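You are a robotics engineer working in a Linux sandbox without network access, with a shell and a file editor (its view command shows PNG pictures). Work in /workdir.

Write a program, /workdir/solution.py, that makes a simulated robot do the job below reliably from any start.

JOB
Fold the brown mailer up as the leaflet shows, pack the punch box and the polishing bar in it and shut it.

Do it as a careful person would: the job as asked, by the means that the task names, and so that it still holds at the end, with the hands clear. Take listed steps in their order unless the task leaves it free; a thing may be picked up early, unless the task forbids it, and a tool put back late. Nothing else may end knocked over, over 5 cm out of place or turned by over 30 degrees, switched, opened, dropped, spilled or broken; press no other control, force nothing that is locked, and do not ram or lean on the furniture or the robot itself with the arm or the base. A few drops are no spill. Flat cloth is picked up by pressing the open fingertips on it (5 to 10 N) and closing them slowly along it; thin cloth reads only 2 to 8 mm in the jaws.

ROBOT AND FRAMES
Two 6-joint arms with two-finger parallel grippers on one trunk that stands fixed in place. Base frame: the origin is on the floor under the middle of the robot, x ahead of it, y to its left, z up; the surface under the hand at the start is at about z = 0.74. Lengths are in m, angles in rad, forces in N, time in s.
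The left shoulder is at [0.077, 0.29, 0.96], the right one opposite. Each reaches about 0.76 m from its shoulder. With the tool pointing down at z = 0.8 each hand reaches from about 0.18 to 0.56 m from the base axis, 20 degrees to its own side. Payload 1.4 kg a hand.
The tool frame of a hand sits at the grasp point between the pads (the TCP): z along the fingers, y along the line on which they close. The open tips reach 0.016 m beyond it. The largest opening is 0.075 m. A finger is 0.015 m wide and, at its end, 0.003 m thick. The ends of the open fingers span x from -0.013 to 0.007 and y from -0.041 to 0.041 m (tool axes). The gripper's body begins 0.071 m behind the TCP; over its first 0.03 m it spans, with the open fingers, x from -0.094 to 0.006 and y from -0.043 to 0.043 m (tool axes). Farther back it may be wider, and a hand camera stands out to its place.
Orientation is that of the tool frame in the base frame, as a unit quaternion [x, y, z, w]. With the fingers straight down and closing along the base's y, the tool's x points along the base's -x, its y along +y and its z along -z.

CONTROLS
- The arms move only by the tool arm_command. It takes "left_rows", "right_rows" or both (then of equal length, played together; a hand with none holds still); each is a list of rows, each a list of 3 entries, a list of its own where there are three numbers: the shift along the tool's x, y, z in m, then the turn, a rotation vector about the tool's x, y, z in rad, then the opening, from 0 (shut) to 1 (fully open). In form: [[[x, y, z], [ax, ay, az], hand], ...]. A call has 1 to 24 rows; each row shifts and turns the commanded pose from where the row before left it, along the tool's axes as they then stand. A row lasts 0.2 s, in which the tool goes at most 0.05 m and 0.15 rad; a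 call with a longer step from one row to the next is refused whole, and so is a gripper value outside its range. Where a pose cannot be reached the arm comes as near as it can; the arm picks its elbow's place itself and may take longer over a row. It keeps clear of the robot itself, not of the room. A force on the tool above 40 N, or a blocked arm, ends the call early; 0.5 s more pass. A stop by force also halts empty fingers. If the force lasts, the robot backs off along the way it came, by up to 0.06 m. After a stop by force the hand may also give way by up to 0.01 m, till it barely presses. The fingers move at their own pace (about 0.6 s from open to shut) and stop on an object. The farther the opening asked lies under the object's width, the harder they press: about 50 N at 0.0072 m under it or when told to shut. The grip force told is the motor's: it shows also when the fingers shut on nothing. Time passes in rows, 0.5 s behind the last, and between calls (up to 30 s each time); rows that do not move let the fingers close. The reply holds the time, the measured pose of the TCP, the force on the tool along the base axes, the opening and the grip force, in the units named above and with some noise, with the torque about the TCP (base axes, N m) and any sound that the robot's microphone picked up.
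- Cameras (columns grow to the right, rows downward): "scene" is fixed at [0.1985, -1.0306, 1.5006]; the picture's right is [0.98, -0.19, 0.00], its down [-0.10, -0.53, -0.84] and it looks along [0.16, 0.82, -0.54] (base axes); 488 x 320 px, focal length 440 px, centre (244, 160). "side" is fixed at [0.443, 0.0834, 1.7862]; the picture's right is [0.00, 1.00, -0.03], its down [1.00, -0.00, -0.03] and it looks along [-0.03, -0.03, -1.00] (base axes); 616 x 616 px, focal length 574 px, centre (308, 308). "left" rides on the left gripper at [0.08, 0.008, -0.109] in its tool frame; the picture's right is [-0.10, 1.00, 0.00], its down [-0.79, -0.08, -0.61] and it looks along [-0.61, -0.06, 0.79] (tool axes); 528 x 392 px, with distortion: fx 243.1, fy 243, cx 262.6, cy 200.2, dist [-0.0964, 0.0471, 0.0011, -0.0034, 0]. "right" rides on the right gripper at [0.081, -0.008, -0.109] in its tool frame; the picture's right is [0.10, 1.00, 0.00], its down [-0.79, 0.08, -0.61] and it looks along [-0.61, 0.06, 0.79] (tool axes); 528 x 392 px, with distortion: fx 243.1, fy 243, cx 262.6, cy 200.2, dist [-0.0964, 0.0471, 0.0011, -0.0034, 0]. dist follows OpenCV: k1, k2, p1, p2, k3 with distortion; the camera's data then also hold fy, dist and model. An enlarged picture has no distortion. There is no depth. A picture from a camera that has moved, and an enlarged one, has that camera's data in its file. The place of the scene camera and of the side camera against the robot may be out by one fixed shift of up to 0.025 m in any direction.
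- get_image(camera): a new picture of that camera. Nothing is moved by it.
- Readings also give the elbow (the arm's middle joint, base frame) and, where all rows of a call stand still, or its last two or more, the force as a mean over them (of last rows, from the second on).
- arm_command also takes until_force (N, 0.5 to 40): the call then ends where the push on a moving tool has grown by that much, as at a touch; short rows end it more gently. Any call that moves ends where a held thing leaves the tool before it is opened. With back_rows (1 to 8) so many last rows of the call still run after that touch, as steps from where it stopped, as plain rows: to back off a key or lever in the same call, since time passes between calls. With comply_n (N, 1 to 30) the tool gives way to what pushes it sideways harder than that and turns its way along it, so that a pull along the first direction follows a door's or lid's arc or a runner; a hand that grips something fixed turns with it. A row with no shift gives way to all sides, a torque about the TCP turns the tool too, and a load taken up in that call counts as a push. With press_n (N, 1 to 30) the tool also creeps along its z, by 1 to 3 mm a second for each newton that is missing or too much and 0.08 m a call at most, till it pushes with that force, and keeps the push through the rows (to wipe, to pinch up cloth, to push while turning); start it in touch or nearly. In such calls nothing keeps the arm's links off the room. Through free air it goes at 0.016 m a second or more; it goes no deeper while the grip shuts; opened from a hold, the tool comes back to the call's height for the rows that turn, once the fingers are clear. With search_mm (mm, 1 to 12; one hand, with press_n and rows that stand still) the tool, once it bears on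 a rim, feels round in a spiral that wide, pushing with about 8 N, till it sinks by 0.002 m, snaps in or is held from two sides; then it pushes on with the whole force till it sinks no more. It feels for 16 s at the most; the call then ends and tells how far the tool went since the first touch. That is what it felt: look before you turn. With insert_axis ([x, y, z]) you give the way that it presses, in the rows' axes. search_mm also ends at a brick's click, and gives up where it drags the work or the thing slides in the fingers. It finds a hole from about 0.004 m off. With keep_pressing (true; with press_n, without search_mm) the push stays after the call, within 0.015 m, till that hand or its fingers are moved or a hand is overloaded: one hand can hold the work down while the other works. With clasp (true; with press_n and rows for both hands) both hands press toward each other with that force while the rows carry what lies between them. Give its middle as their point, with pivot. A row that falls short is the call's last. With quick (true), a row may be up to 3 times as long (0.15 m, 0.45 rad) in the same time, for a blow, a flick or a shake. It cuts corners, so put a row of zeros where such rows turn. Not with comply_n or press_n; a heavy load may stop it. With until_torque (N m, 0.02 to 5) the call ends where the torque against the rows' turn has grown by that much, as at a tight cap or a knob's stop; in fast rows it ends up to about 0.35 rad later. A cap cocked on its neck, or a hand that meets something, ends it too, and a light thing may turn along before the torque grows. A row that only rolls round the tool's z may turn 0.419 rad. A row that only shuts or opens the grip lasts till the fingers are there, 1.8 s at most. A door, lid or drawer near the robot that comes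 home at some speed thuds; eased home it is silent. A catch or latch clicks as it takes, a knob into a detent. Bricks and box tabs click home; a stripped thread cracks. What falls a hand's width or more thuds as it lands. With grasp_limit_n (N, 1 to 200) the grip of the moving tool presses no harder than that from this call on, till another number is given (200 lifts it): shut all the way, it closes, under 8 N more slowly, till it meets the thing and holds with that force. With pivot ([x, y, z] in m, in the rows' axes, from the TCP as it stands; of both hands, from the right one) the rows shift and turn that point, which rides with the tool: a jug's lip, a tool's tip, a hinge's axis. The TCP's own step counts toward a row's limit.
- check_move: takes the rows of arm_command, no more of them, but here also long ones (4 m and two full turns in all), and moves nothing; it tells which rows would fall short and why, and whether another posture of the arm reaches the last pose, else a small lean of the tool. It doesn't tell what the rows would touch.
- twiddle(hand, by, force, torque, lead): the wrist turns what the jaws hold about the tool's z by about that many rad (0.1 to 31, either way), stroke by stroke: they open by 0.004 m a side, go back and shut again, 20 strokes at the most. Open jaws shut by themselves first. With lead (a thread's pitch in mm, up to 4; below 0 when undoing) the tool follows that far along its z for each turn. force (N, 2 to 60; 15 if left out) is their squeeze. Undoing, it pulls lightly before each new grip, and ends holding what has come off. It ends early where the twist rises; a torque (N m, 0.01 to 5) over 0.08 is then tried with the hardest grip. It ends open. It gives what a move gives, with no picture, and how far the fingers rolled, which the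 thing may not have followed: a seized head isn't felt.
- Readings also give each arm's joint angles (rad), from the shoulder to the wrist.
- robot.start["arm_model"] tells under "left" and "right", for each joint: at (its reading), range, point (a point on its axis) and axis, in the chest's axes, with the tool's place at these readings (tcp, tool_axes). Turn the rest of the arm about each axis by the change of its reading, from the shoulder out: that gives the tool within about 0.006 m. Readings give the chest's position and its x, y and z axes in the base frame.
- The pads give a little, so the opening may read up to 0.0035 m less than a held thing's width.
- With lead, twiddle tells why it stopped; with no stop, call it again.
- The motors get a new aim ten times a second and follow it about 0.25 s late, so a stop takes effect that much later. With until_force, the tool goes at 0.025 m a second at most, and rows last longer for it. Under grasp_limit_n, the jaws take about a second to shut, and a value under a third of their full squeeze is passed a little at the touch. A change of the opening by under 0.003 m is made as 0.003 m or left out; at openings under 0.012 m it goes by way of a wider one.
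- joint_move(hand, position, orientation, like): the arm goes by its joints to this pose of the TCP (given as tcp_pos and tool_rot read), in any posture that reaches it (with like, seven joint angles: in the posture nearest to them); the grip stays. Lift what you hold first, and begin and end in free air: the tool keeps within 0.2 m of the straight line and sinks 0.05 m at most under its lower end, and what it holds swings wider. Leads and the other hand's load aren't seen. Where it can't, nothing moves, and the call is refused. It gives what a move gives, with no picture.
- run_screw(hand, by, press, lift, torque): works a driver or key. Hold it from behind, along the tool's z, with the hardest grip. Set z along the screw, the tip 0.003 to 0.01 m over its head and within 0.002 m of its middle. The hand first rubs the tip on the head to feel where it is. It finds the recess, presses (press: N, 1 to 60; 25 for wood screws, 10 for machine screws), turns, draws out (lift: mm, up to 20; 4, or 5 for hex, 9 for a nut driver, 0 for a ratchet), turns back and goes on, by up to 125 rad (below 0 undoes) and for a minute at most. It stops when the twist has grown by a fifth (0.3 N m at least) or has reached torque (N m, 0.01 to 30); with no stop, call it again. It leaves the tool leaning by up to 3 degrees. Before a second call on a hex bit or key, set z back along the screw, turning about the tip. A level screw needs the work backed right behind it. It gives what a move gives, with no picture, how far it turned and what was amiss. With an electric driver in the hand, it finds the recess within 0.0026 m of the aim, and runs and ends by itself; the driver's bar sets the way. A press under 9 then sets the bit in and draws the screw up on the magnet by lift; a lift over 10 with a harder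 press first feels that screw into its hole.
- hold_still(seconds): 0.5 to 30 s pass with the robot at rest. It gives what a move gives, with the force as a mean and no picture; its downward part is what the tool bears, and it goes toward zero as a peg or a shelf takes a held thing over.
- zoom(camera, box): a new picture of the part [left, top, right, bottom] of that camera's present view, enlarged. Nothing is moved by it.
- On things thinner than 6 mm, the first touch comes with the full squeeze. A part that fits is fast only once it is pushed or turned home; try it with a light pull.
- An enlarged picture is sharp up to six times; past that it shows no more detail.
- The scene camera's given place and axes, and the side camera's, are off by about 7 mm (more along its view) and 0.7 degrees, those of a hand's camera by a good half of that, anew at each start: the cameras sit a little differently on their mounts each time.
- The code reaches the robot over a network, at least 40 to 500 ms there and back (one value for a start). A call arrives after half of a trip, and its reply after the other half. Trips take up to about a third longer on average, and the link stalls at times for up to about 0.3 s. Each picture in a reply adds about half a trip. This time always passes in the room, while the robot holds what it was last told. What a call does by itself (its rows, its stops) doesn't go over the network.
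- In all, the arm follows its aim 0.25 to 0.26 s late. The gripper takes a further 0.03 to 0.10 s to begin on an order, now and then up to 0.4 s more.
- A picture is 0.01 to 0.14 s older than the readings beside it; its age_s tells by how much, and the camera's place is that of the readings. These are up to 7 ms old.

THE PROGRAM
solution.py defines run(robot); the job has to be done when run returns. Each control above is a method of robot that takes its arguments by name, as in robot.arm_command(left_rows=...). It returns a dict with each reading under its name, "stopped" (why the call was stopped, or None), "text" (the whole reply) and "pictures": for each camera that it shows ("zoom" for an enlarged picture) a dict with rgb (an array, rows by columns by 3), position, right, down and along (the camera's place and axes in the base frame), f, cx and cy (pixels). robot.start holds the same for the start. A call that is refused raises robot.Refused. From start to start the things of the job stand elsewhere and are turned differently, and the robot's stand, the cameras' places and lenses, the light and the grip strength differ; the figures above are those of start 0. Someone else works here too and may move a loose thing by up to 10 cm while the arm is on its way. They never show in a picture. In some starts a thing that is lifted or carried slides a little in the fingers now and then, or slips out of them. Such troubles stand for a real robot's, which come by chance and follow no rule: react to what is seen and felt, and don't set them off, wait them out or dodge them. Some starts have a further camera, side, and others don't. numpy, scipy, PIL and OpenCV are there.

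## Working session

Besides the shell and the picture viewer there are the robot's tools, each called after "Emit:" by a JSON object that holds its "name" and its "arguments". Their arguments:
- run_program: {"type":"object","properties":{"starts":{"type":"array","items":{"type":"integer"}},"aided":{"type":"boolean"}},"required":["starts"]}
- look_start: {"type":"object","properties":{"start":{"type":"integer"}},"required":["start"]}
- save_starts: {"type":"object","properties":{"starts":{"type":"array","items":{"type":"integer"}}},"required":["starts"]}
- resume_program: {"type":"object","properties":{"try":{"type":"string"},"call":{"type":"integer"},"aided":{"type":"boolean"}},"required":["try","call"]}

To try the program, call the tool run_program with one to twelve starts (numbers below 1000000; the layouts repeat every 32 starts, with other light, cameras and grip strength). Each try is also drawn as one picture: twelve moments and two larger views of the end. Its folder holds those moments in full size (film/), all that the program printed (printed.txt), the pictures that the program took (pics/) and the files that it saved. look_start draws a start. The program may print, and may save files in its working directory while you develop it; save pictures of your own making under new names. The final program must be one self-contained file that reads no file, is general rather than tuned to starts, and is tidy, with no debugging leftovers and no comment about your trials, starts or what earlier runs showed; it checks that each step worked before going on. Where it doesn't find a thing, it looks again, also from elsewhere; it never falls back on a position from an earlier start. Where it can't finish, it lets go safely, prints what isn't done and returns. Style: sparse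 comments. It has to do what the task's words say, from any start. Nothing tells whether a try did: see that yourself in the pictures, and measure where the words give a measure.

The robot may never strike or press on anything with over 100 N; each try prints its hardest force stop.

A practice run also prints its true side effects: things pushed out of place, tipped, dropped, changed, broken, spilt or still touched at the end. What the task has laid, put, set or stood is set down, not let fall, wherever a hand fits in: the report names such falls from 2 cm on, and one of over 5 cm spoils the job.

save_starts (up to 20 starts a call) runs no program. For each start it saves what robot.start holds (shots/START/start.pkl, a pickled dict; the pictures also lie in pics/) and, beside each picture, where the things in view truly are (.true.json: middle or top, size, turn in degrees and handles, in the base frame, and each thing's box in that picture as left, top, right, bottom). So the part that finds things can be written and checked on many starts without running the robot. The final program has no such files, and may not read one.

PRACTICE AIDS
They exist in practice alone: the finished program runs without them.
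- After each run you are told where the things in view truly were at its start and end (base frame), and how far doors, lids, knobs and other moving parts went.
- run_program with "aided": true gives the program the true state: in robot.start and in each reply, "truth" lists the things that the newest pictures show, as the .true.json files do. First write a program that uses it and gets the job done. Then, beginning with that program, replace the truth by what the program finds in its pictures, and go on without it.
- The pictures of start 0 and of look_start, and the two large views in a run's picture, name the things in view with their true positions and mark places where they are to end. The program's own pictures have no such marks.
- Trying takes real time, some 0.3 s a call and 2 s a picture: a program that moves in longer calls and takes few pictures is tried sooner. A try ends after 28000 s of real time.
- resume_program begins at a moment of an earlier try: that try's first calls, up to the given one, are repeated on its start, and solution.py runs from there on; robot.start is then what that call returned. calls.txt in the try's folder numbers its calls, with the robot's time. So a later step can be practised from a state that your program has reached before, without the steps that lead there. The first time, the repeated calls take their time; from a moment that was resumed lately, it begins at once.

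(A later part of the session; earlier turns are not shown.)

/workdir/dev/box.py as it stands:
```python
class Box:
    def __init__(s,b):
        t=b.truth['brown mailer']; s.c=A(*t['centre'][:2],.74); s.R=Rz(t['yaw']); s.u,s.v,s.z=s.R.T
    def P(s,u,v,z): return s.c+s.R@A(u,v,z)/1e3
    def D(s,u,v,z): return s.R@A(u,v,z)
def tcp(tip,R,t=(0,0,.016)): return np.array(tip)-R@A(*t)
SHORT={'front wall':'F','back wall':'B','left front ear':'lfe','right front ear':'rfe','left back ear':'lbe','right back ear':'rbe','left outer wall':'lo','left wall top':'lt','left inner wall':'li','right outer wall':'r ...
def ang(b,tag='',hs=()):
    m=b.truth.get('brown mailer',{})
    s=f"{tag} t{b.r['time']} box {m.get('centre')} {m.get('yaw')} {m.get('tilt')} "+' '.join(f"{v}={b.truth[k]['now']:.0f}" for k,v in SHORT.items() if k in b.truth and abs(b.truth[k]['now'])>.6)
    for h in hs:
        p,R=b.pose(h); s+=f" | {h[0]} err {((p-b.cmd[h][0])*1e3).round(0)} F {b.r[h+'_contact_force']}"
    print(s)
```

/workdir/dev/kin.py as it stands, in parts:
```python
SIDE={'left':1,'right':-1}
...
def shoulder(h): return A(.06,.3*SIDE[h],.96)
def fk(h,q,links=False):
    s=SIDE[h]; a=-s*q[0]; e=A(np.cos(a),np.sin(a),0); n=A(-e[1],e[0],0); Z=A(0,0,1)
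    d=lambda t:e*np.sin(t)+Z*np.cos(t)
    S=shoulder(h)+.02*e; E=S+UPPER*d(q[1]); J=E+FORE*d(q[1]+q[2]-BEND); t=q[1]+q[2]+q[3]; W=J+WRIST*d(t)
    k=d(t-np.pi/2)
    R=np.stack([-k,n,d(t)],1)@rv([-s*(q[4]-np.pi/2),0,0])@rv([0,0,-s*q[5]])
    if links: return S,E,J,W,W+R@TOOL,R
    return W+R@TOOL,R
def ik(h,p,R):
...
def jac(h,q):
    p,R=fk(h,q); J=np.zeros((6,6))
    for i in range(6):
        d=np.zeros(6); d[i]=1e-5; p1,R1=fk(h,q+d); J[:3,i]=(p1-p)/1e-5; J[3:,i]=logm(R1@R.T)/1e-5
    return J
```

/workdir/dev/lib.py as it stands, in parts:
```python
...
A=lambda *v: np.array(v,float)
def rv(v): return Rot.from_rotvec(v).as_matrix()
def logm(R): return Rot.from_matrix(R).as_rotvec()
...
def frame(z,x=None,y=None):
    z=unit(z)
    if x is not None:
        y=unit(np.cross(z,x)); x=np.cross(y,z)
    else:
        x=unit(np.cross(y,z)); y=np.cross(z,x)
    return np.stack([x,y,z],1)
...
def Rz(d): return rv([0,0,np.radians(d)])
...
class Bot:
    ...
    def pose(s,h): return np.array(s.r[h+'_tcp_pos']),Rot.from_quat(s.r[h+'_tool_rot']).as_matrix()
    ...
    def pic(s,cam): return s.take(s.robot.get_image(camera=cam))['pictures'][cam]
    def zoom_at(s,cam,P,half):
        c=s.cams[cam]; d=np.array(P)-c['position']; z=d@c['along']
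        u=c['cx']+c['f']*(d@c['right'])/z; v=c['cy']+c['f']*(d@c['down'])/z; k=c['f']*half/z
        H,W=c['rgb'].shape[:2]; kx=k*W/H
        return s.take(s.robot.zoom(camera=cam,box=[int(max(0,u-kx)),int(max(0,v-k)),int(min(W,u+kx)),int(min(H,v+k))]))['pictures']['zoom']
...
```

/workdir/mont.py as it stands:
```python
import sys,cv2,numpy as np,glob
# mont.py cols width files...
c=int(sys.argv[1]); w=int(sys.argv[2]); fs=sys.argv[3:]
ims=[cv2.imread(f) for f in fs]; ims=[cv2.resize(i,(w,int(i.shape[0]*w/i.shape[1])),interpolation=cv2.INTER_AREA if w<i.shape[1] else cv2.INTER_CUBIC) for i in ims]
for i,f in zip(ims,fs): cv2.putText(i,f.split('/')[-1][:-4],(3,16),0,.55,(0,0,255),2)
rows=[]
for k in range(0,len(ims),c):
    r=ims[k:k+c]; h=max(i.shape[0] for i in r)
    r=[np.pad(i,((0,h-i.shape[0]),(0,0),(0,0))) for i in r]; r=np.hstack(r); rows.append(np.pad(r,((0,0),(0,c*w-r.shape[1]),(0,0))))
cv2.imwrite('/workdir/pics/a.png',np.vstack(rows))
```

```bash
cd /workdir
cat > dev/model.py <<'E'
def mirror(half): return half+[(-u,v) for u,v in half[::-1]]
def build_panels():
    """name: (parent, hinge point, hinge axis, outline) of the flat blank, in mm."""
    ear=[(75,50),(114,50),(117.5,53.5),(117.5,87.7),(93.5,102.5),(75,103.5)]
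    notch=[(-11,-106.3),(-9.5,-100.8),(-5.5,-96.8),(0,-95.5)]
    P={'floor':(None,None,None,mirror([(78,-47.5),(78,47.5)])),
       'front':('floor',(0,-47.5),(-1,0),mirror([(-u,v) for u,v in notch[:3][::-1]]+[(75,-106.3),(75,-47.5)])),
       'back':('floor',(0,47.5),(1,0),mirror([(75,47.5),(75,106.5)])),
       'lid':('back',(0,106.5),(1,0),mirror([(67,106.5),(67,198)])),
       'tuck':('lid',(0,198),(1,0),mirror([(62,198),(62,229.5),(59.3,239.5),(52,246.8),(42,249.5)]))}
    for n,s in(('R',1),('L',-1)):
        side={'fear':('front',75,[(u,-v) for u,v in ear]),'bear':('back',75,ear),
              'outer':('floor',78,[(78,-48.6),(137.3,-48.6),(137.3,48.6),(78,48.6)]),
              'top':('outer'+n,137.3,[(137.3,-44.3),(144.2,-44.3),(144.2,44.3),(137.3,44.3)]),
              'inner':('top'+n,144.2,[(144.2,-44.3),(200.7,-41.5),(200.7,41.5),(144.2,44.3)]),
              'wing':('lid',67,[(67,107.5),(84.5,112),(101,125),(116.3,146.5),(116.3,172.5),(67,190)])}
        for k,(parent,u,poly) in side.items(): P[k+n]=(parent,(s*u,0),(0,-s),[(s*a,c) for a,c in poly])
    out={}
    for k,(parent,at,axis,poly) in P.items():
        poly=np.array(poly,float)/1e3
        if np.sum(poly[:,0]*np.roll(poly[:,1],-1)-poly[:,1]*np.roll(poly[:,0],-1))<0: poly=poly[::-1]
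        out[k]=(parent,at and A(*at,0)/1e3,axis and A(*axis,0),poly)
    return out
PANELS=build_panels(); NAMES=list(PANELS); HINGES=NAMES[1:]; HALF=.0015; TABLE=.74
def inside(poly,X,grow=0):
    a=poly[:,None]; c=np.roll(poly,-1,0)[:,None]; dy=c[...,1]-a[...,1]
    hit=((a[...,1]>X[:,1])!=(c[...,1]>X[:,1]))&(X[:,0]<a[...,0]+(X[:,1]-a[...,1])*(c[...,0]-a[...,0])/np.where(dy==0,1,dy))
    return hit.sum(0)%2==1
def edge_samples(step=.005):
    rows=[]
    for i,(k,(_,_,_,poly)) in enumerate(PANELS.items()):
        loops=[poly]
        if k=='floor': loops+=[A((s*71.3-2.4,-11),(s*71.3-2.4,11),(s*71.3+2.4,11),(s*71.3+2.4,-11))/1e3 for s in(1,-1)]
        for loop in loops:
            for a,c in zip(loop,np.roll(loop,-1,0)):
                L=np.linalg.norm(c-a); t=(c-a)/L; n=max(1,int(round(L/step)))
                for x in a+(c-a)*((np.arange(n)+.5)/n)[:,None]:
                    o=(x+A(t[1],-t[0])*.0004)[None]
                    crease=any(inside(q[3],o)[0] for kk,q in PANELS.items() if kk!=k)
                    tab=k[:5]=='inner' and abs(x[0])>.2 and abs(x[1])<.012
                    if not tab: rows.append((i,*x,*t,crease))
    r=np.array(rows); z=np.zeros((len(r),1))
    return r[:,0].astype(int),np.hstack([r[:,1:3],z]),np.hstack([r[:,3:5],z]),r[:,5]>0
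E_PANEL,E_POINT,E_DIR,E_CREASE=edge_samples()
def place(pose,angles):
    """Rotation and shift of each panel in the base frame."""
    Rs=[rv([0,0,pose[2]])]; ts=[A(pose[0],pose[1],TABLE+HALF)]
    for k,a in zip(HINGES,angles):
        parent,at,axis,_=PANELS[k]; j=NAMES.index(parent); r=rv(axis*a)
        Rs.append(Rs[j]@r); ts.append(ts[j]+Rs[j]@(at-r@at))
    return np.array(Rs),np.array(ts)
class Cam:
    def __init__(s,pic):
        s.p=np.array(pic['position']); s.R=Rot.from_matrix(np.stack([pic['right'],pic['down'],pic['along']],1)).as_matrix()
        s.f=A(pic['f'],pic.get('fy',pic['f'])); s.c=A(pic['cx'],pic['cy'])-.5; s.dist=pic.get('dist'); s.rgb=pic['rgb']; s.size=A(*s.rgb.shape[1::-1])
    def pixel(s,X):
        z=np.maximum(X[...,2:],1e-3); m=X[...,:2]/z
        if s.dist is not None:
            k1,k2,p1,p2,_=s.dist; x,y=m[...,0],m[...,1]; r=np.minimum(x*x+y*y,4); g=1+k1*r+k2*r*r
            m=np.stack([x*g+2*p1*x*y+p2*(r+2*x*x),y*g+p1*(r+2*y*y)+2*p2*x*y],-1)
        return m*s.f+s.c
    def project(s,X): return s.pixel((X-s.p)@s.R)
def hidden(X,eye,Rs,ts,own=None,gap=.002):
    """Which of the points X lie behind a panel, and which have a panel behind them."""
    front=np.zeros(len(X),bool); behind=front.copy(); L=np.linalg.norm(X-eye,axis=1)
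    for i,k in enumerate(NAMES):
        e=(eye-ts[i])@Rs[i]; d=(X-eye)@Rs[i]; t=(np.sign(e[2])*HALF-e[2])/np.where(np.abs(d[:,2])<1e-9,1e-9,d[:,2])
        hit=inside(PANELS[k][3],e[:2]+t[:,None]*d[:,:2])&(t>0)
        if own is not None: hit&=own!=i
        front|=hit&((1-t)*L>gap); behind|=hit&((1-t)*L<=gap)
    return front,behind
E
cat > t.py <<'E'
for f in('lib','kin','model'): exec(open(f'dev/{f}.py').read())
from scipy.optimize import least_squares
def sample(im,uv): return cv2.remap(im,uv[...,0].astype('f4'),uv[...,1].astype('f4'),cv2.INTER_LINEAR,borderMode=cv2.BORDER_REPLICATE)
def truepose(T):
    T={t['name']:t for t in T}; m=T['brown mailer']; src=[(0,0)];dst=[m['centre'][:2]]
    ref={'back wall':(0,77.2),'front wall':(0,-76.8),'lid':(0,152.4),'tuck flap':(0,224)}
    for n,s in(('left',-1),('right',1)):
        for k,v in{'back ear':(95.5,75.5),'front ear':(95.5,-75.5),'inner wall':(172.9,0),'outer wall':(108,0),'wall top':(140.8,0),'lid wing':(88.3,152.3)}.items(): ref[n+' '+k]=(s*v[0],v[1])
    for k,v in ref.items():
        if 'brown mailer '+k in T: src.append(A(*v)/1e3); dst.append(T['brown mailer '+k]['centre'][:2])
    src=np.array(src);dst=np.array(dst)
    return least_squares(lambda x:np.r_[((src@Rz(np.degrees(x[2]))[:2,:2].T+x[:2])-dst).ravel(),.02*(x[2]-np.radians(m['yaw']))],[*m['centre'][:2],np.radians(m['yaw'])]).x
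def fitcam(cam,pose,wide=True):
    Rs,ts=place(pose,np.zeros(16)); m=~E_CREASE
    X=(E_POINT[m]+[0,0,HALF])@Rs[0].T+ts[0]; T=E_DIR[m]@Rs[0].T; N=np.cross(T,[0,0,1])
    im=cam.rgb.astype('f4'); Y=im[...,0]-im[...,2]*1.03
    p0,R0=cam.p.copy(),cam.R.copy(); piv=p0+R0[:,2]*.14
    def setc(x): r=rv(x[3:]); cam.R=r@R0; cam.p=piv+r@(p0-piv)+x[:3]
    x=np.zeros(6)
    for W in ((20,16,12,8,5,4,3,3) if wide else(6,4,3,3)):
        setc(x); uv=cam.project(X); t=cam.project(X+T*.001)-uv; t/=np.linalg.norm(t,axis=1)[:,None]; n=np.stack([t[:,1],-t[:,0]],1)
        n*=np.sign(np.sum(n*(cam.project(X+N*.001)-uv),1))[:,None]
        ok=(uv>4).all(1)&(uv<cam.size-5).all(1)&((X-cam.p)@cam.R[:,2]>.03)&~((uv[:,1]>165)&(np.abs(uv[:,0]-263)<np.minimum(8+(uv[:,1]-165)*.7,np.where(uv[:,1]>285,125,75))))
        s=np.arange(-W-1,W+1.01,.5); pr=sample(Y,uv[:,None]+n[:,None]*s[:,None]); g=pr[:,:-2]-pr[:,2:]; ss=s[1:-1]
        k=np.argmax(g*np.exp(-.5*(ss/W)**2),1); k=np.clip(k,1,len(ss)-2); i=np.arange(len(k))
        w=np.exp(-.5*((ss-ss[k][:,None])/1.)**2)*np.maximum(g,0)**2; d=(w*ss).sum(1)/(w.sum(1)+1e-9); ok&=g[i,k]>12
        tgt=uv+n*d[:,None]
        def res(x): setc(x); return np.r_[np.sum((cam.project(X[ok])-tgt[ok])*n[ok],1),x[:3]/.02,x[3:]/.1]
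        r=least_squares(res,x,loss='cauchy',f_scale=max(.4,W/6),x_scale=.01); x=r.x
    setc(x); e=np.full(len(X),np.nan); e[ok]=r.fun[:-6]
    sc=np.sum((cam.project(X+N*.001)-cam.project(X))*n,1)
    return x,np.mean(np.abs(r.fun[:-6])<.7),ok.sum(),uv[ok],e/sc,np.sqrt(np.diag(np.linalg.inv(r.jac.T@r.jac)))*.4
if __name__=='__main__':
  L=pickle.load(open('runs/009_start15/log.pkl','rb')); out=[]; ims=[]; E=[]
  for k,e in enumerate(L):
    if not e['cmd'] or not e['pics']: continue
    h=list(e['pics'])[0]; cam=Cam(e['pics'][h]); pose=truepose(e['truth']); r=e['r']
    p=np.array(r[h+'_tcp_pos']); R=Rot.from_quat(r[h+'_tool_rot']).as_matrix(); p0,R0=cam.p.copy(),cam.R.copy()
    x,inl,n,uv,err,sd=fitcam(cam,pose); dR=cam.R@R0.T; tip=p+R[:,2]*.016; tip1=cam.p+dR@(tip-p0)
    print(k,h,'tip',((tip1-tip)*1e3).round(1),'z',round((tip1[2]-.743)*1e3,1),'rot',np.degrees(logm(dR)).round(1),round(inl,2),n,(sd[:3]*1e3).max().round(1))
    out.append(dict(k=k,h=h,p=p,R=R,qc=ik(h,*e['cmd'][h]),cp0=p0,cR0=R0,cp=cam.p,cR=cam.R,inl=inl,n=n,pose=pose,sd=sd))
    if inl>.6: E.append(err)
  pickle.dump((out,E),open('cal.pkl','wb'))
E
python3 t.py; cp t.py dev/calfit.py
```

```text
3 left tip [-6.5 -5.1  6.5] z 61.3 rot [-1.3 -0.9  4.5] 0.87 183 0.1
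5 left tip [-1.9 -4.8  6.6] z 51.7 rot [ 0.1 -0.8  4.6] 0.88 220 0.1
7 left tip [-5.4 -5.6  2.1] z 84.8 rot [-1.7 -1.8  4.7] 0.93 227 0.2
9 left tip [-2.  -1.8  6. ] z 54.2 rot [-1.1 -0.3  4.9] 0.9 165 0.1
11 left tip [-0.2  1.1  9.3] z 97.8 rot [-0.5  1.   3.9] 0.83 227 0.1
13 left tip [ 1.6  0.1 10.1] z 67.2 rot [-0.1  0.4  4.2] 0.88 223 0.1
15 left tip [-3.9  2.4  5.9] z 52.1 rot [ 0.3 -0.   4.6] 0.88 213 0.1
17 left tip [-8.9 -2.3  4.6] z 68.2 rot [-1.2 -1.3  4.6] 0.88 282 0.2
19 left tip [-7.6  4.9  4.5] z 57.5 rot [-0.9 -1.3  4.9] 0.86 234 0.2
21 left tip [-9.6  6.4  2.9] z 71.2 rot [-2.5 -1.7  4.5] 0.92 238 0.2
23 left tip [-9.   8.7  1.8] z 99.7 rot [-3.7 -1.6  3.8] 0.93 235 0.2
25 left tip [-6.2 10.7  5.5] z 90.6 rot [-2.8 -0.8  4.2] 0.87 199 0.2
27 left tip [-7.   9.1  5.1] z 118.3 rot [-1.   0.   4.3] 0.88 251 0.1
29 left tip [-5.1 10.2  5.1] z 88.7 rot [-0.8  0.1  4.5] 0.84 290 0.1
31 left tip [-8.9  6.1  5.5] z 61.0 rot [-1.7 -0.3  4.2] 0.88 206 0.1
33 left tip [-8.7  9.6  4.7] z 94.6 rot [-1.9  0.2  4.3] 0.91 230 0.1
35 left tip [-9.3  8.6  6.5] z 117.3 rot [-3.4 -1.9  3.5] 0.97 162 0.3
37 left tip [-11.4   3.   -0.7] z 96.5 rot [-2.6 -2.3  4.4] 0.89 231 0.2
39 left tip [-3.1  4.   5.1] z 59.1 rot [1.  0.6 3.9] 0.85 222 0.2
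41 left tip [-4.8  5.8  5.2] z 68.9 rot [0.5 0.5 4.2] 0.86 258 0.1
44 left tip [-4.2 -3.   4.7] z 24.8 rot [-0.9 -1.2  4.9] 0.88 217 0.1
46 left tip [-4.  -3.1  4.8] z 14.0 rot [-1.  -1.2  4.9] 0.88 207 0.1
48 left tip [-4.1 -2.9  4.9] z 6.1 rot [-1.  -1.2  4.8] 0.89 192 0.1
50 left tip [-4.9 -3.7  5.6] z 6.2 rot [-1.  -1.2  4.7] 0.93 188 0.1
52 left tip [-5.5 -4.4  5.2] z 5.8 rot [-1.  -1.2  4.7] 0.9 187 0.1
54 left tip [-5.1 -4.3  5.8] z 6.4 rot [-1.  -1.3  4.7] 0.9 187 0.1
56 left tip [-4.1 -2.2  5.2] z 6.1 rot [-1.  -1.2  4.9] 0.87 192 0.1
58 left tip [-4.3 -3.3  5.1] z 5.8 rot [-1.  -1.2  4.8] 0.91 189 0.1
60 left tip [-4.3 -3.4  4.9] z 6.1 rot [-1.  -1.2  4.8] 0.9 189 0.1
62 left tip [-3.8 -3.1  4.3] z 6.9 rot [-1.  -1.3  4.9] 0.9 191 0.1
64 left tip [-4.5 -4.   4.3] z 15.6 rot [-1.  -1.3  4.7] 0.87 208 0.1
68 left tip [-8.6  8.3  4. ] z 24.6 rot [-1.   1.3  3.7] 0.87 211 0.1
70 left tip [-8.5  8.6  4.5] z 12.5 rot [-0.9  1.3  3.7] 0.92 198 0.1
72 left tip [-8.4  8.6  4.5] z 6.0 rot [-0.9  1.3  3.6] 0.9 191 0.1
74 left tip [-8.3  8.8  4.7] z 5.8 rot [-1.   1.3  3.6] 0.9 191 0.1
76 left tip [-8.3  9.   5. ] z 5.8 rot [-1.   1.3  3.6] 0.92 190 0.1
78 left tip [-8.5  8.5  5.1] z 5.8 rot [-1.   1.4  3.7] 0.92 190 0.1
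80 left tip [-7.4 10.4  4.9] z 6.2 rot [-1.1  1.4  3.9] 0.9 192 0.1
82 left tip [-7.4 10.2  4.3] z 5.8 rot [-1.1  1.4  3.9] 0.9 191 0.1
84 left tip [-7.6  9.8  4.3] z 6.5 rot [-1.1  1.5  3.9] 0.9 192 0.1
86 left tip [-7.1 10.1  3.6] z 6.1 rot [-0.9  1.5  3.9] 0.9 196 0.1
88 left tip [-7.7  9.9  3.8] z 17.4 rot [-0.9  1.4  3.9] 0.92 200 0.1
92 left tip [-10.3   8.2   2.9] z 21.8 rot [-3.3  0.5  3.3] 0.86 203 0.1
94 left tip [-10.6   8.1   2.9] z 9.6 rot [-3.3  0.5  3.3] 0.85 201 0.1
96 left tip [-10.4   7.9   3.1] z 5.6 rot [-3.3  0.5  3.3] 0.84 192 0.1
98 left tip [-10.2   7.9   3.2] z 5.1 rot [-3.4  0.5  3.2] 0.86 189 0.1
100 left tip [-10.5   8.    3.6] z 4.8 rot [-3.4  0.4  3. ] 0.89 184 0.1
102 left tip [-10.8   7.3   3.5] z 4.6 rot [-3.4  0.3  2.9] 0.86 184 0.1
104 left tip [-9.3  9.2  3.2] z 5.3 rot [-3.5  0.4  3.1] 0.87 180 0.1
106 left tip [-10.6   8.1   3.1] z 5.1 rot [-3.4  0.4  3. ] 0.85 186 0.1
108 left tip [-10.5   8.2   2.8] z 5.5 rot [-3.3  0.4  3.2] 0.86 194 0.1
110 left tip [-10.9   7.8   2.7] z 6.1 rot [-3.2  0.4  3.1] 0.9 198 0.1
112 left tip [-10.8   7.8   2.6] z 18.3 rot [-3.2  0.4  3.2] 0.85 211 0.1
116 right tip [-5.8 -1.   9. ] z 126.9 rot [-1.2  1.1  1.4] 0.93 231 0.2
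118 right tip [-4.4 -4.2  7.3] z 88.2 rot [-1.3  0.9  1.2] 0.94 205 0.2
120 right tip [-2.9 -6.2  8.9] z 59.2 rot [-0.9  0.3  1.4] 0.91 203 0.1
122 right tip [ 2.3  1.3 12. ] z 67.2 rot [0.1 0.6 1.1] 0.91 199 0.2
124 right tip [-3.7 -6.4  8.5] z 122.1 rot [-0.7  0.9  1.3] 0.93 241 0.1
126 right tip [-0.5  1.4  8.9] z 114.7 rot [-0.6  1.4  0.8] 0.89 195 0.2
128 right tip [-1.2 -9.1  6.2] z 62.5 rot [-1.7  1.3  1.2] 0.88 190 0.2
130 right tip [ -0.9 -11.1   5.6] z 49.2 rot [-1.6  0.8  1.5] 0.89 171 0.1
132 right tip [-6.  -5.2  5.6] z 87.2 rot [-1.6  0.7  1.6] 0.94 236 0.3
134 right tip [-3.9 -9.   6.2] z 56.5 rot [-2.1  0.4  1.4] 0.94 183 0.4
136 right tip [-3.7 -6.8  8.7] z 92.7 rot [-0.8 -0.2  1.3] 0.92 215 0.2
138 right tip [-4.3 -4.8 10.8] z 89.1 rot [-0.4  0.2  1.2] 0.89 264 0.2
140 right tip [ 5.  -0.9 13.9] z 87.6 rot [ 0.1 -0.1  0.9] 0.92 199 0.4
142 right tip [ 1.3  2.9 11.8] z 123.6 rot [-0.1  0.7  1.3] 0.99 188 0.3
144 right tip [-0.7 -0.5  9.6] z 59.2 rot [-1.   0.7  1.2] 0.89 209 0.1
146 right tip [ 4.  -3.2  9. ] z 74.8 rot [-0.9  0.2  1.1] 0.89 244 0.1
148 right tip [ 5.4 -6.3  8.1] z 96.4 rot [-0.5 -0.4  1. ] 0.96 252 0.2
150 right tip [ 5.6 -7.5  9.7] z 69.4 rot [-0.1 -0.2  0.7] 0.93 215 0.1
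152 right tip [ 2.6 -3.6 10.2] z 54.1 rot [-0.4 -0.1  1.3] 0.91 161 0.2
154 right tip [-1.2 -4.8  8.5] z 53.6 rot [-1.3  0.5  1.2] 0.91 208 0.1
157 right tip [-1.5 -0.7 10.4] z 32.2 rot [-0.9  0.6  1.4] 0.94 200 0.1
159 right tip [-0.5 -2.2 10.5] z 20.3 rot [-0.8  0.6  1.3] 0.9 181 0.1
161 right tip [-0.7 -0.9 11.3] z 13.0 rot [-0.7  0.5  1.4] 0.9 178 0.1
163 right tip [-1.  -1.7 11.5] z 12.7 rot [-0.7  0.6  1.4] 0.9 174 0.1
165 right tip [-1.1 -1.3 12.3] z 12.7 rot [-0.7  0.6  1.4] 0.91 175 0.1
167 right tip [-1.2 -1.2 12.1] z 12.8 rot [-0.7  0.7  1.4] 0.91 177 0.1
169 right tip [-0.6 -2.5 11.6] z 12.7 rot [-0.7  0.7  1.3] 0.93 177 0.1
171 right tip [-0.9 -1.7 11.5] z 13.2 rot [-0.7  0.7  1.4] 0.93 175 0.1
173 right tip [-0.7 -1.5 10.9] z 13.0 rot [-0.6  0.7  1.4] 0.88 179 0.1
175 right tip [ 0.2 -1.8 10.6] z 14.2 rot [-0.5  0.5  1.3] 0.9 175 0.1
177 right tip [-0.4 -0.9 10.2] z 20.5 rot [-0.6  0.6  1.4] 0.91 188 0.1
181 right tip [ -1.1 -10.1   7.4] z 27.8 rot [-0.6  0.3  1.4] 0.91 184 0.1
183 right tip [ -0.7 -11.    7.8] z 16.8 rot [-0.5  0.2  1.4] 0.93 178 0.1
185 right tip [ -0.6 -10.6   8.3] z 13.6 rot [-0.5  0.2  1.4] 0.93 174 0.1
187 right tip [ -0.8 -10.8   8.5] z 13.3 rot [-0.5  0.2  1.4] 0.91 176 0.1
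189 right tip [ -0.6 -11.2   9.3] z 13.4 rot [-0.5  0.2  1.3] 0.9 178 0.1
191 right tip [ -0.2 -11.    9.1] z 13.1 rot [-0.4  0.2  1.3] 0.92 179 0.1
193 right tip [  0.4 -12.6   8.9] z 13.6 rot [-0.4  0.2  1.1] 0.93 177 0.1
195 right tip [  0.1 -11.8   8.6] z 13.6 rot [-0.4  0.2  1.2] 0.91 179 0.1
197 right tip [ -0.  -12.2   7.8] z 13.7 rot [-0.4  0.2  1.2] 0.92 179 0.1
199 right tip [  0.3 -12.5   7.7] z 14.1 rot [-0.5  0.3  1.1] 0.92 178 0.1
201 right tip [ -0.1 -11.7   7.2] z 19.3 rot [-0.5  0.3  1.2] 0.93 179 0.1
205 right tip [ -4.9 -11.5   4.9] z 24.5 rot [-1.9  0.4  1.6] 0.9 176 0.1
207 right tip [ -4.5 -12.    5. ] z 13.3 rot [-1.8  0.4  1.6] 0.9 168 0.1
209 right tip [ -4.9 -11.7   5.5] z 11.4 rot [-1.9  0.3  1.7] 0.91 169 0.1
211 right tip [ -4.9 -11.2   5.5] z 10.9 rot [-1.9  0.2  1.7] 0.91 162 0.1
213 right tip [ -5.  -11.3   5.5] z 10.5 rot [-2.   0.1  1.7] 0.89 161 0.1
215 right tip [ -5.4 -10.8   5.2] z 10.4 rot [-2.   0.1  1.8] 0.92 159 0.1
217 right tip [ -3.9 -13.1   4.5] z 10.8 rot [-2.1  0.1  1.5] 0.93 155 0.1
219 right tip [ -5.1 -11.5   4.4] z 10.6 rot [-2.   0.1  1.6] 0.91 158 0.1
221 right tip [ -4.7 -12.1   4.4] z 11.2 rot [-2.   0.2  1.6] 0.91 163 0.1
223 right tip [ -4.9 -11.9   4.8] z 11.5 rot [-2.   0.3  1.6] 0.91 171 0.1
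225 right tip [ -5.7 -11.1   4.5] z 20.1 rot [-2.   0.4  1.7] 0.93 174 0.1
```

```bash
cd /workdir; cat > t.py <<'E'
for f in('lib','kin','model'): exec(open(f'dev/{f}.py').read())
from scipy.optimize import least_squares
out,E=pickle.load(open('cal.pkl','rb'))
KP=A(80,80,80,10,10,10)
def grav(h,q):
    def U(q):
        S,El,J,W,p,R=fk(h,q,True); return 9.81*(1.4*(S[2]+El[2])/2+1.0*(El[2]+J[2])/2+.45*J[2]+.4*W[2]+.75*(W+R[:,2]*.07)[2])
    return np.array([(U(q+np.eye(6)[i]*1e-5)-U(q))/1e-5 for i in range(6)])
for h in SIDE:
    D=[o for o in out if o['h']==h]
    for o in D: o['q']=ik(h,o['p'],o['R']); o['g']=grav(h,o['q']); o['tau']=(o['qc']-o['q'])*KP
    o=D[0]; mp=o['R'].T@(o['cp0']-o['p']); mR=o['R'].T@o['cR0']
    print(h,mp,[ (o['R'].T@(o['cp0']-o['p'])) for o in D[5:7]])
    for name,use in(('off+mount',0),('+sag',1),('+load',2),('+scale',3),('+base',4)):
        def res(x,raw=False):
            r=[]
            for o in D:
                q=o['q']+x[:6]
                if use>=1: q=q-x[12:18]*o['g']
                if use>=2: q=q-x[18:24]*o['tau']
                if use>=3: q=q+x[24:30]*(o['q']-A(.6,.8,1.3,.7,1.57,0))
                p,R=fk(h,q)
                if use>=4: p=p+x[30:33]+np.cross(x[33:36],p-shoulder(h)); R=rv(x[33:36])@R
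                cp=p+R@(mp+x[6:9]); cR=R@rv(x[9:12])@mR
                t=A(-.0,0,.14); r.append(np.r_[(cp+cR@t-o['cp']-o['cR']@t)*1e3,logm(cR@o['cR'].T)*1e3*.25])
            return np.array(r) if raw else np.r_[np.ravel(r),x[:6]*3,x[6:9]*30,x[9:12]*100,x[12:]*10]
        x=least_squares(res,np.zeros(36)).x; r=res(x,True)
        print(name,'rms',r.std(0).round(2),'off deg',np.degrees(x[:6]).round(2),'mount',(x[6:9]*1e3).round(1),np.degrees(x[9:12]).round(2),(x[12:12+6*use]*1e3).round(1))
E
python3 t.py; python3 mont.py 2 900 runs/009_start15/pics/052_left.png $(ls runs/009_start15/pics/*right.png | sed -n 25p) runs/009_start15/pics/000_left.png runs/009_start15/pics/000_right.png
```

```text
left [ 0.08    0.007  -0.1097] [array([ 0.0814,  0.0075, -0.1087]), array([ 0.0798,  0.007 , -0.1091])]
off+mount rms [1.29 1.26 1.1  0.78 0.61 0.94] off deg [-0.04 -1.19  2.5  -2.46 -0.    4.48] mount [ 5.  -0.1 -6.3] [ 0.17 -0.23 -0.  ] []
+sag rms [1.07 1.13 1.04 0.8  0.56 0.9 ] off deg [-0.06 -1.9   1.77 -2.47 -0.04  4.46] mount [ 5.2 -0.4 -5.5] [ 0.17 -0.19 -0.  ] [ 0.   0.9  2.8  8.  16.9  0. ]
+load rms [1.04 1.06 1.03 0.76 0.58 0.81] off deg [-0.05 -1.69  1.46 -2.49 -0.03  4.46] mount [ 5.4 -0.5 -6. ] [ 0.19 -0.19 -0.  ] [-0.   0.7  3.6  7.3 18.1 -0.   4.7  0.2 -0.8 -1.6  2.4 18.7]
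+scale rms [0.73 0.72 0.88 0.62 0.56 0.79] off deg [-0.07  4.72  1.67 -3.05  0.05  4.49] mount [ 5.  -1.  -7.9] [ 0.28 -0.18 -0.  ] [ -0.   -9.6   5.2   6.8  37.9  -0.    5.9   0.3   0.    1.1   4.7  25.1   0.6  42.4 -24.9 -10.1  12.4   1.5]
+base rms [0.47 0.68 0.38 0.47 0.42 0.53] off deg [-0.15  0.25  0.21 -1.74 -0.54  4.65] mount [ 4.9 -0.7 -7.3] [ 0.25 -0.14 -0.  ] [ -0.   -0.1   2.1   8.1  18.9  -0.    5.2   0.6   0.    3.1   7.8  16.8  -5.2   2.5  -4.9  -3.2   0.3   0.   -4.7   2.6  -2.3   2.8 -15.9  -1.4]
right [ 0.0799 -0.0081 -0.1063] [array([ 0.0796, -0.0088, -0.1064]), array([ 0.08  , -0.0076, -0.1066])]
off+mount rms [1.07 1.66 1.22 0.67 0.66 1.18] off deg [-0.5   1.05 -1.2   1.4   0.21 -1.94] mount [  1.4   3.8 -13.5] [-0.32 -0.36 -0.  ] []
+sag rms [0.9  1.52 1.19 0.62 0.67 1.2 ] off deg [-0.5   0.81 -1.94  1.31  0.14 -1.94] mount [  1.5   3.8 -13. ] [-0.18 -0.33 -0.  ] [-0.   0.2  2.7 14.  -2.2  0. ]
+load rms [0.86 1.27 0.86 0.69 0.48 1.05] off deg [-0.5   0.74 -1.36  1.28  0.15 -1.93] mount [  1.7   3.6 -13.3] [-0.19 -0.33 -0.  ] [ 0.   0.6  0.3 15.5 -2.1 -0.   5.9  1.3  0.1  7.6 -0.9 57.7]
+scale rms [0.63 0.81 0.7  0.66 0.64 0.88] off deg [-0.46 -1.12 -1.85  1.44  0.07 -1.87] mount [  1.5   3.4 -14.3] [-0.12 -0.38 -0.  ] [ -0.    3.9   1.4   6.  -21.8  -0.    3.8   1.1  -0.2   6.6  -6.7  65.5 -21.8 -21.4   4.   -5.3 -13.6   3.9]
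+base rms [0.55 0.69 0.46 0.49 0.42 0.55] off deg [-0.18 -0.33  0.41  0.84 -0.5  -1.47] mount [  1.5   2.7 -14.3] [-0.19 -0.34 -0.  ] [ -0.    1.3   1.2   3.4   5.8   0.    3.7   0.9  -0.1   5.4   1.9  30.2 -10.4  -9.2  -8.1 -10.3  -2.6   1.2   5.2   1.6  -3.6  -2.6 -17.9   0.3]
```

View /workdir/pics/a.png

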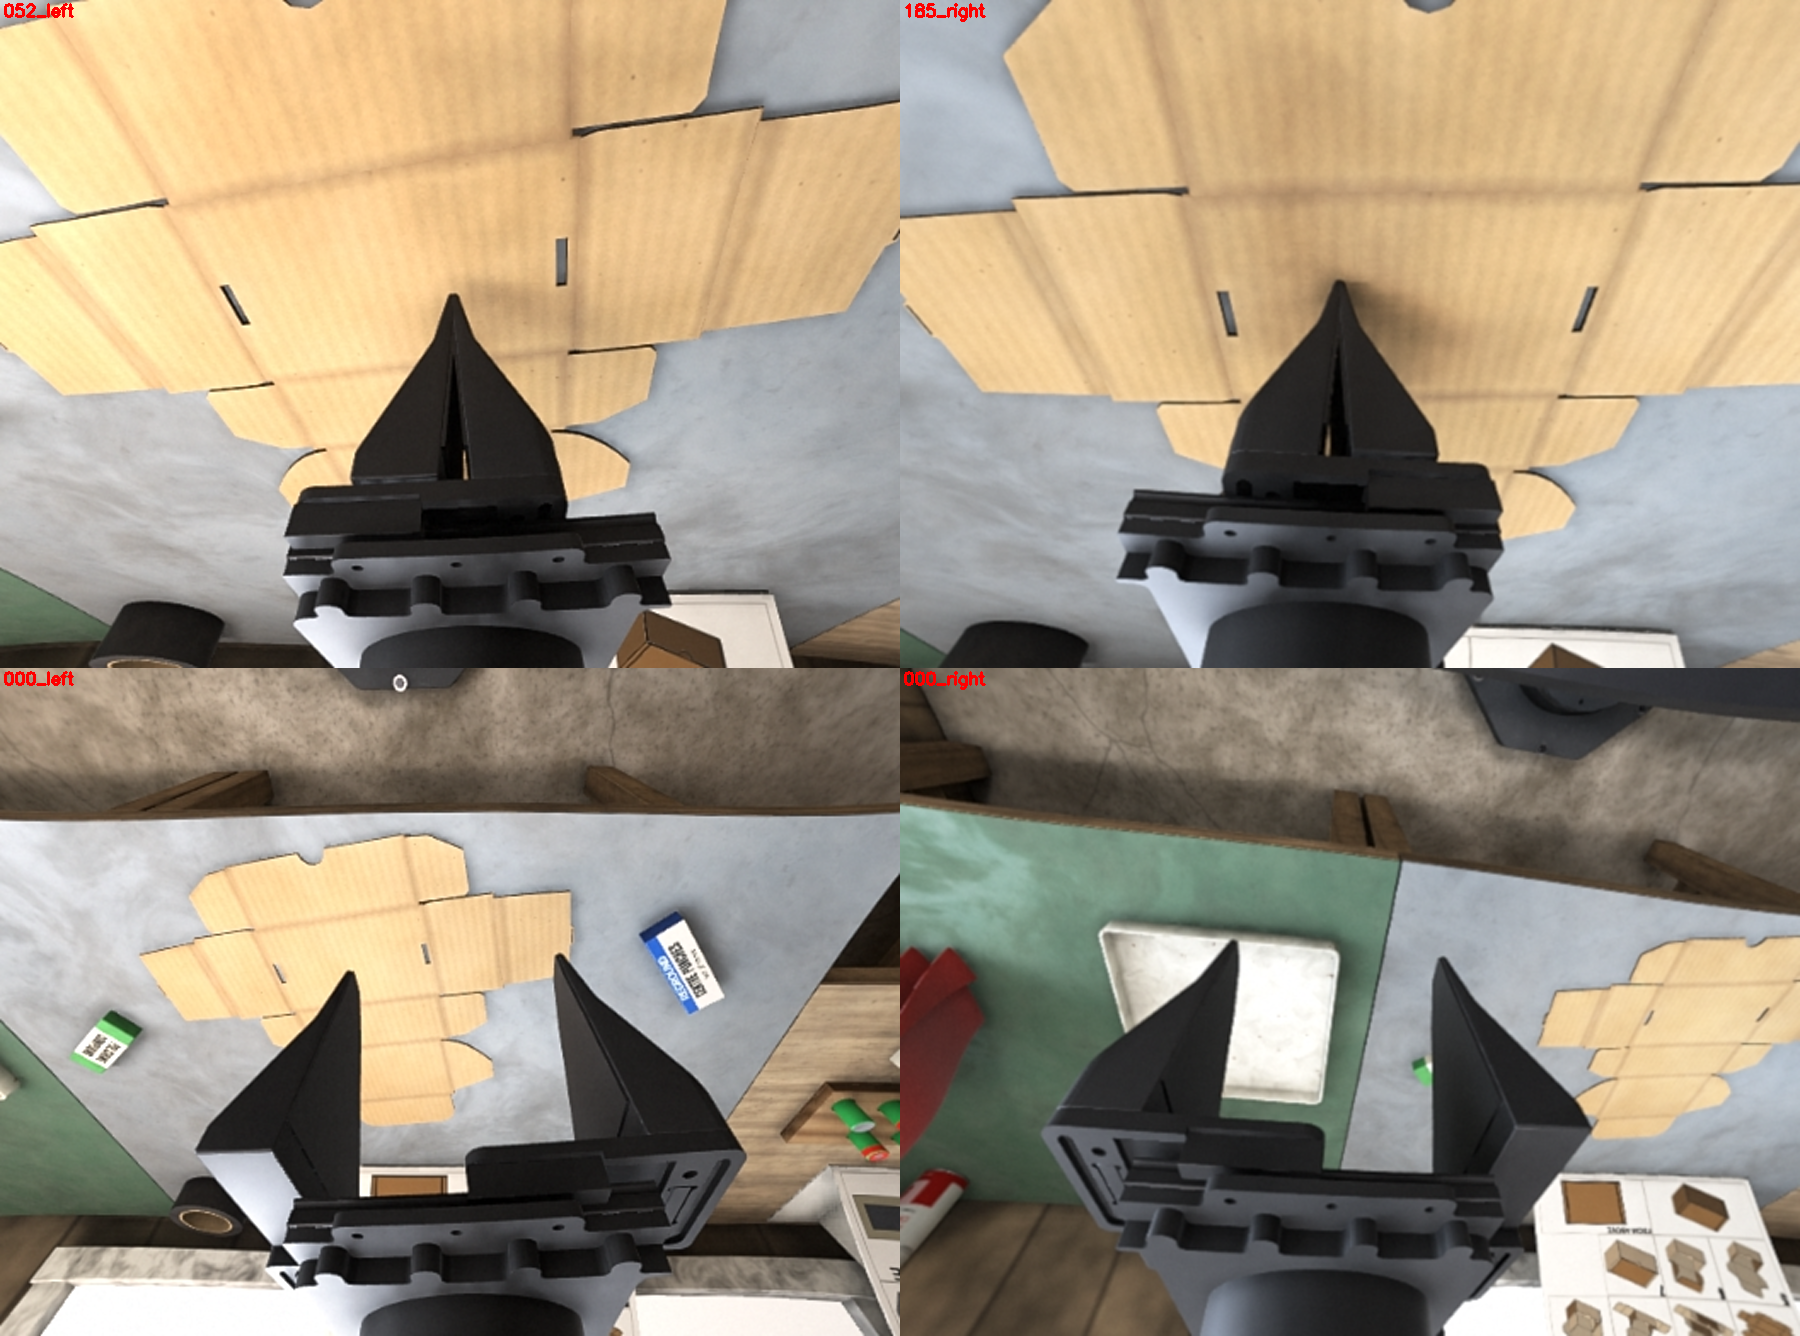

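```bash
cd /workdir; cat > t.py <<'E'
for f in('lib','kin','model'): exec(open(f'dev/{f}.py').read())
ims=[]
for h in SIDE:
    G=[]
    for s in list(range(32)):
        d=pickle.load(open(f'shots/{s}/start.pkl','rb')); c=Cam(d['pictures'][h]); p=np.array(d[h+'_tcp_pos']); R=Rot.from_quat(d[h+'_tool_rot']).as_matrix()
        if s<8: print(h,s,(R.T@(c.p-p)*1e3).round(1),np.degrees(logm(R.T@c.R)).round(1),c.project(p+A((.007,-.0385,.016),(.007,.0385,.016))@R.T).round(1).ravel(),d[h+'_opening'],c.f,c.c,c.dist)
        G.append(c.rgb)
    G=np.array(G); ims.append(np.hstack([cv2.resize(np.mean(G,0).astype('u1')[130:330,80:450],None,fx=2.5,fy=2.5),cv2.resize(np.max(G,0)[130:330,80:450],None,fx=2.5,fy=2.5)]))
cv2.imwrite('pics/a.png',np.vstack(ims)[...,::-1])
E
python3 t.py
```

```text
left 0 [  79.8    7.3 -109.4] [-28.3 -31.3  91.7] [198.5 173.9 326.8 163.3] 0.075 [243.1 243. ] [262.1 199.7] [-0.0964  0.0471  0.0011 -0.0034  0.    ]
left 1 [  79.8    8.6 -109.3] [-28.5 -31.4  91.8] [196.4 173.6 324.7 162.7] 0.0749 [243.1 243. ] [262.1 199.7] [-0.0964  0.0471  0.0011 -0.0034  0.    ]
left 2 [  80.5    7.7 -109.4] [-28.3 -31.4  91.8] [198.6 174.6 326.6 163.9] 0.0751 [243.1 243. ] [262.1 199.7] [-0.0964  0.0471  0.0011 -0.0034  0.    ]
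left 3 [  80.6    8.2 -109.3] [-28.5 -31.4  91.9] [197.4 174.7 325.3 163.7] 0.0751 [243.1 243. ] [262.1 199.7] [-0.0964  0.0471  0.0011 -0.0034  0.    ]
left 4 [  79.7    7.3 -109.2] [-28.5 -31.4  91.6] [198.2 172.9 326.8 162.4] 0.075 [243.1 243. ] [262.1 199.7] [-0.0964  0.0471  0.0011 -0.0034  0.    ]
left 5 [  79.7    8.1 -109.2] [-28.6 -31.3  91.8] [196.6 173.5 325.1 162.6] 0.0749 [243.1 243. ] [262.1 199.7] [-0.0964  0.0471  0.0011 -0.0034  0.    ]
left 6 [  79.8    8.  -109.3] [-28.4 -31.4  91.8] [197.3 173.7 325.6 162.8] 0.0751 [243.1 243. ] [262.1 199.7] [-0.0964  0.0471  0.0011 -0.0034  0.    ]
left 7 [  80.8    8.  -109.4] [-28.4 -31.4  91.9] [198.  175.  325.7 164.1] 0.075 [243.1 243. ] [262.1 199.7] [-0.0964  0.0471  0.0011 -0.0034  0.    ]
right 0 [  81.1   -8.6 -108.1] [-30.6 -27.7  81. ] [198.7 165.6 327.1 176.7] 0.075 [243.1 243. ] [262.1 199.7] [-0.0964  0.0471  0.0011 -0.0034  0.    ]
right 1 [  78.9   -7.2 -106.5] [-30.7 -27.7  81.1] [195.4 163.2 326.3 174.3] 0.0749 [243.1 243. ] [262.1 199.7] [-0.0964  0.0471  0.0011 -0.0034  0.    ]
right 2 [  80.    -8.5 -108.6] [-30.5 -27.7  81.1] [198.7 163.7 327.4 174.8] 0.0751 [243.1 243. ] [262.1 199.7] [-0.0964  0.0471  0.0011 -0.0034  0.    ]
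right 3 [  80.9   -7.8 -108.7] [-30.6 -27.8  81.1] [197.9 164.3 326.1 175.3] 0.0751 [243.1 243. ] [262.1 199.7] [-0.0964  0.0471  0.0011 -0.0034  0.    ]
right 4 [  79.8   -8.  -108. ] [-30.6 -27.7  81. ] [197.4 163.6 326.7 174.9] 0.075 [243.1 243. ] [262.1 199.7] [-0.0964  0.0471  0.0011 -0.0034  0.    ]
right 5 [  80.1   -7.6 -108.9] [-30.6 -27.7  81.2] [197.3 163.6 325.8 174.4] 0.0749 [243.1 243. ] [262.1 199.7] [-0.0964  0.0471  0.0011 -0.0034  0.    ]
right 6 [  80.2   -7.6 -108.6] [-30.6 -27.7  81.2] [197.1 163.9 325.8 174.7] 0.0751 [243.1 243. ] [262.1 199.7] [-0.0964  0.0471  0.0011 -0.0034  0.    ]
right 7 [  81.    -8.3 -108.3] [-30.5 -27.8  81.2] [198.7 165.4 327.1 176.2] 0.075 [243.1 243. ] [262.1 199.7] [-0.0964  0.0471  0.0011 -0.0034  0.    ]
```

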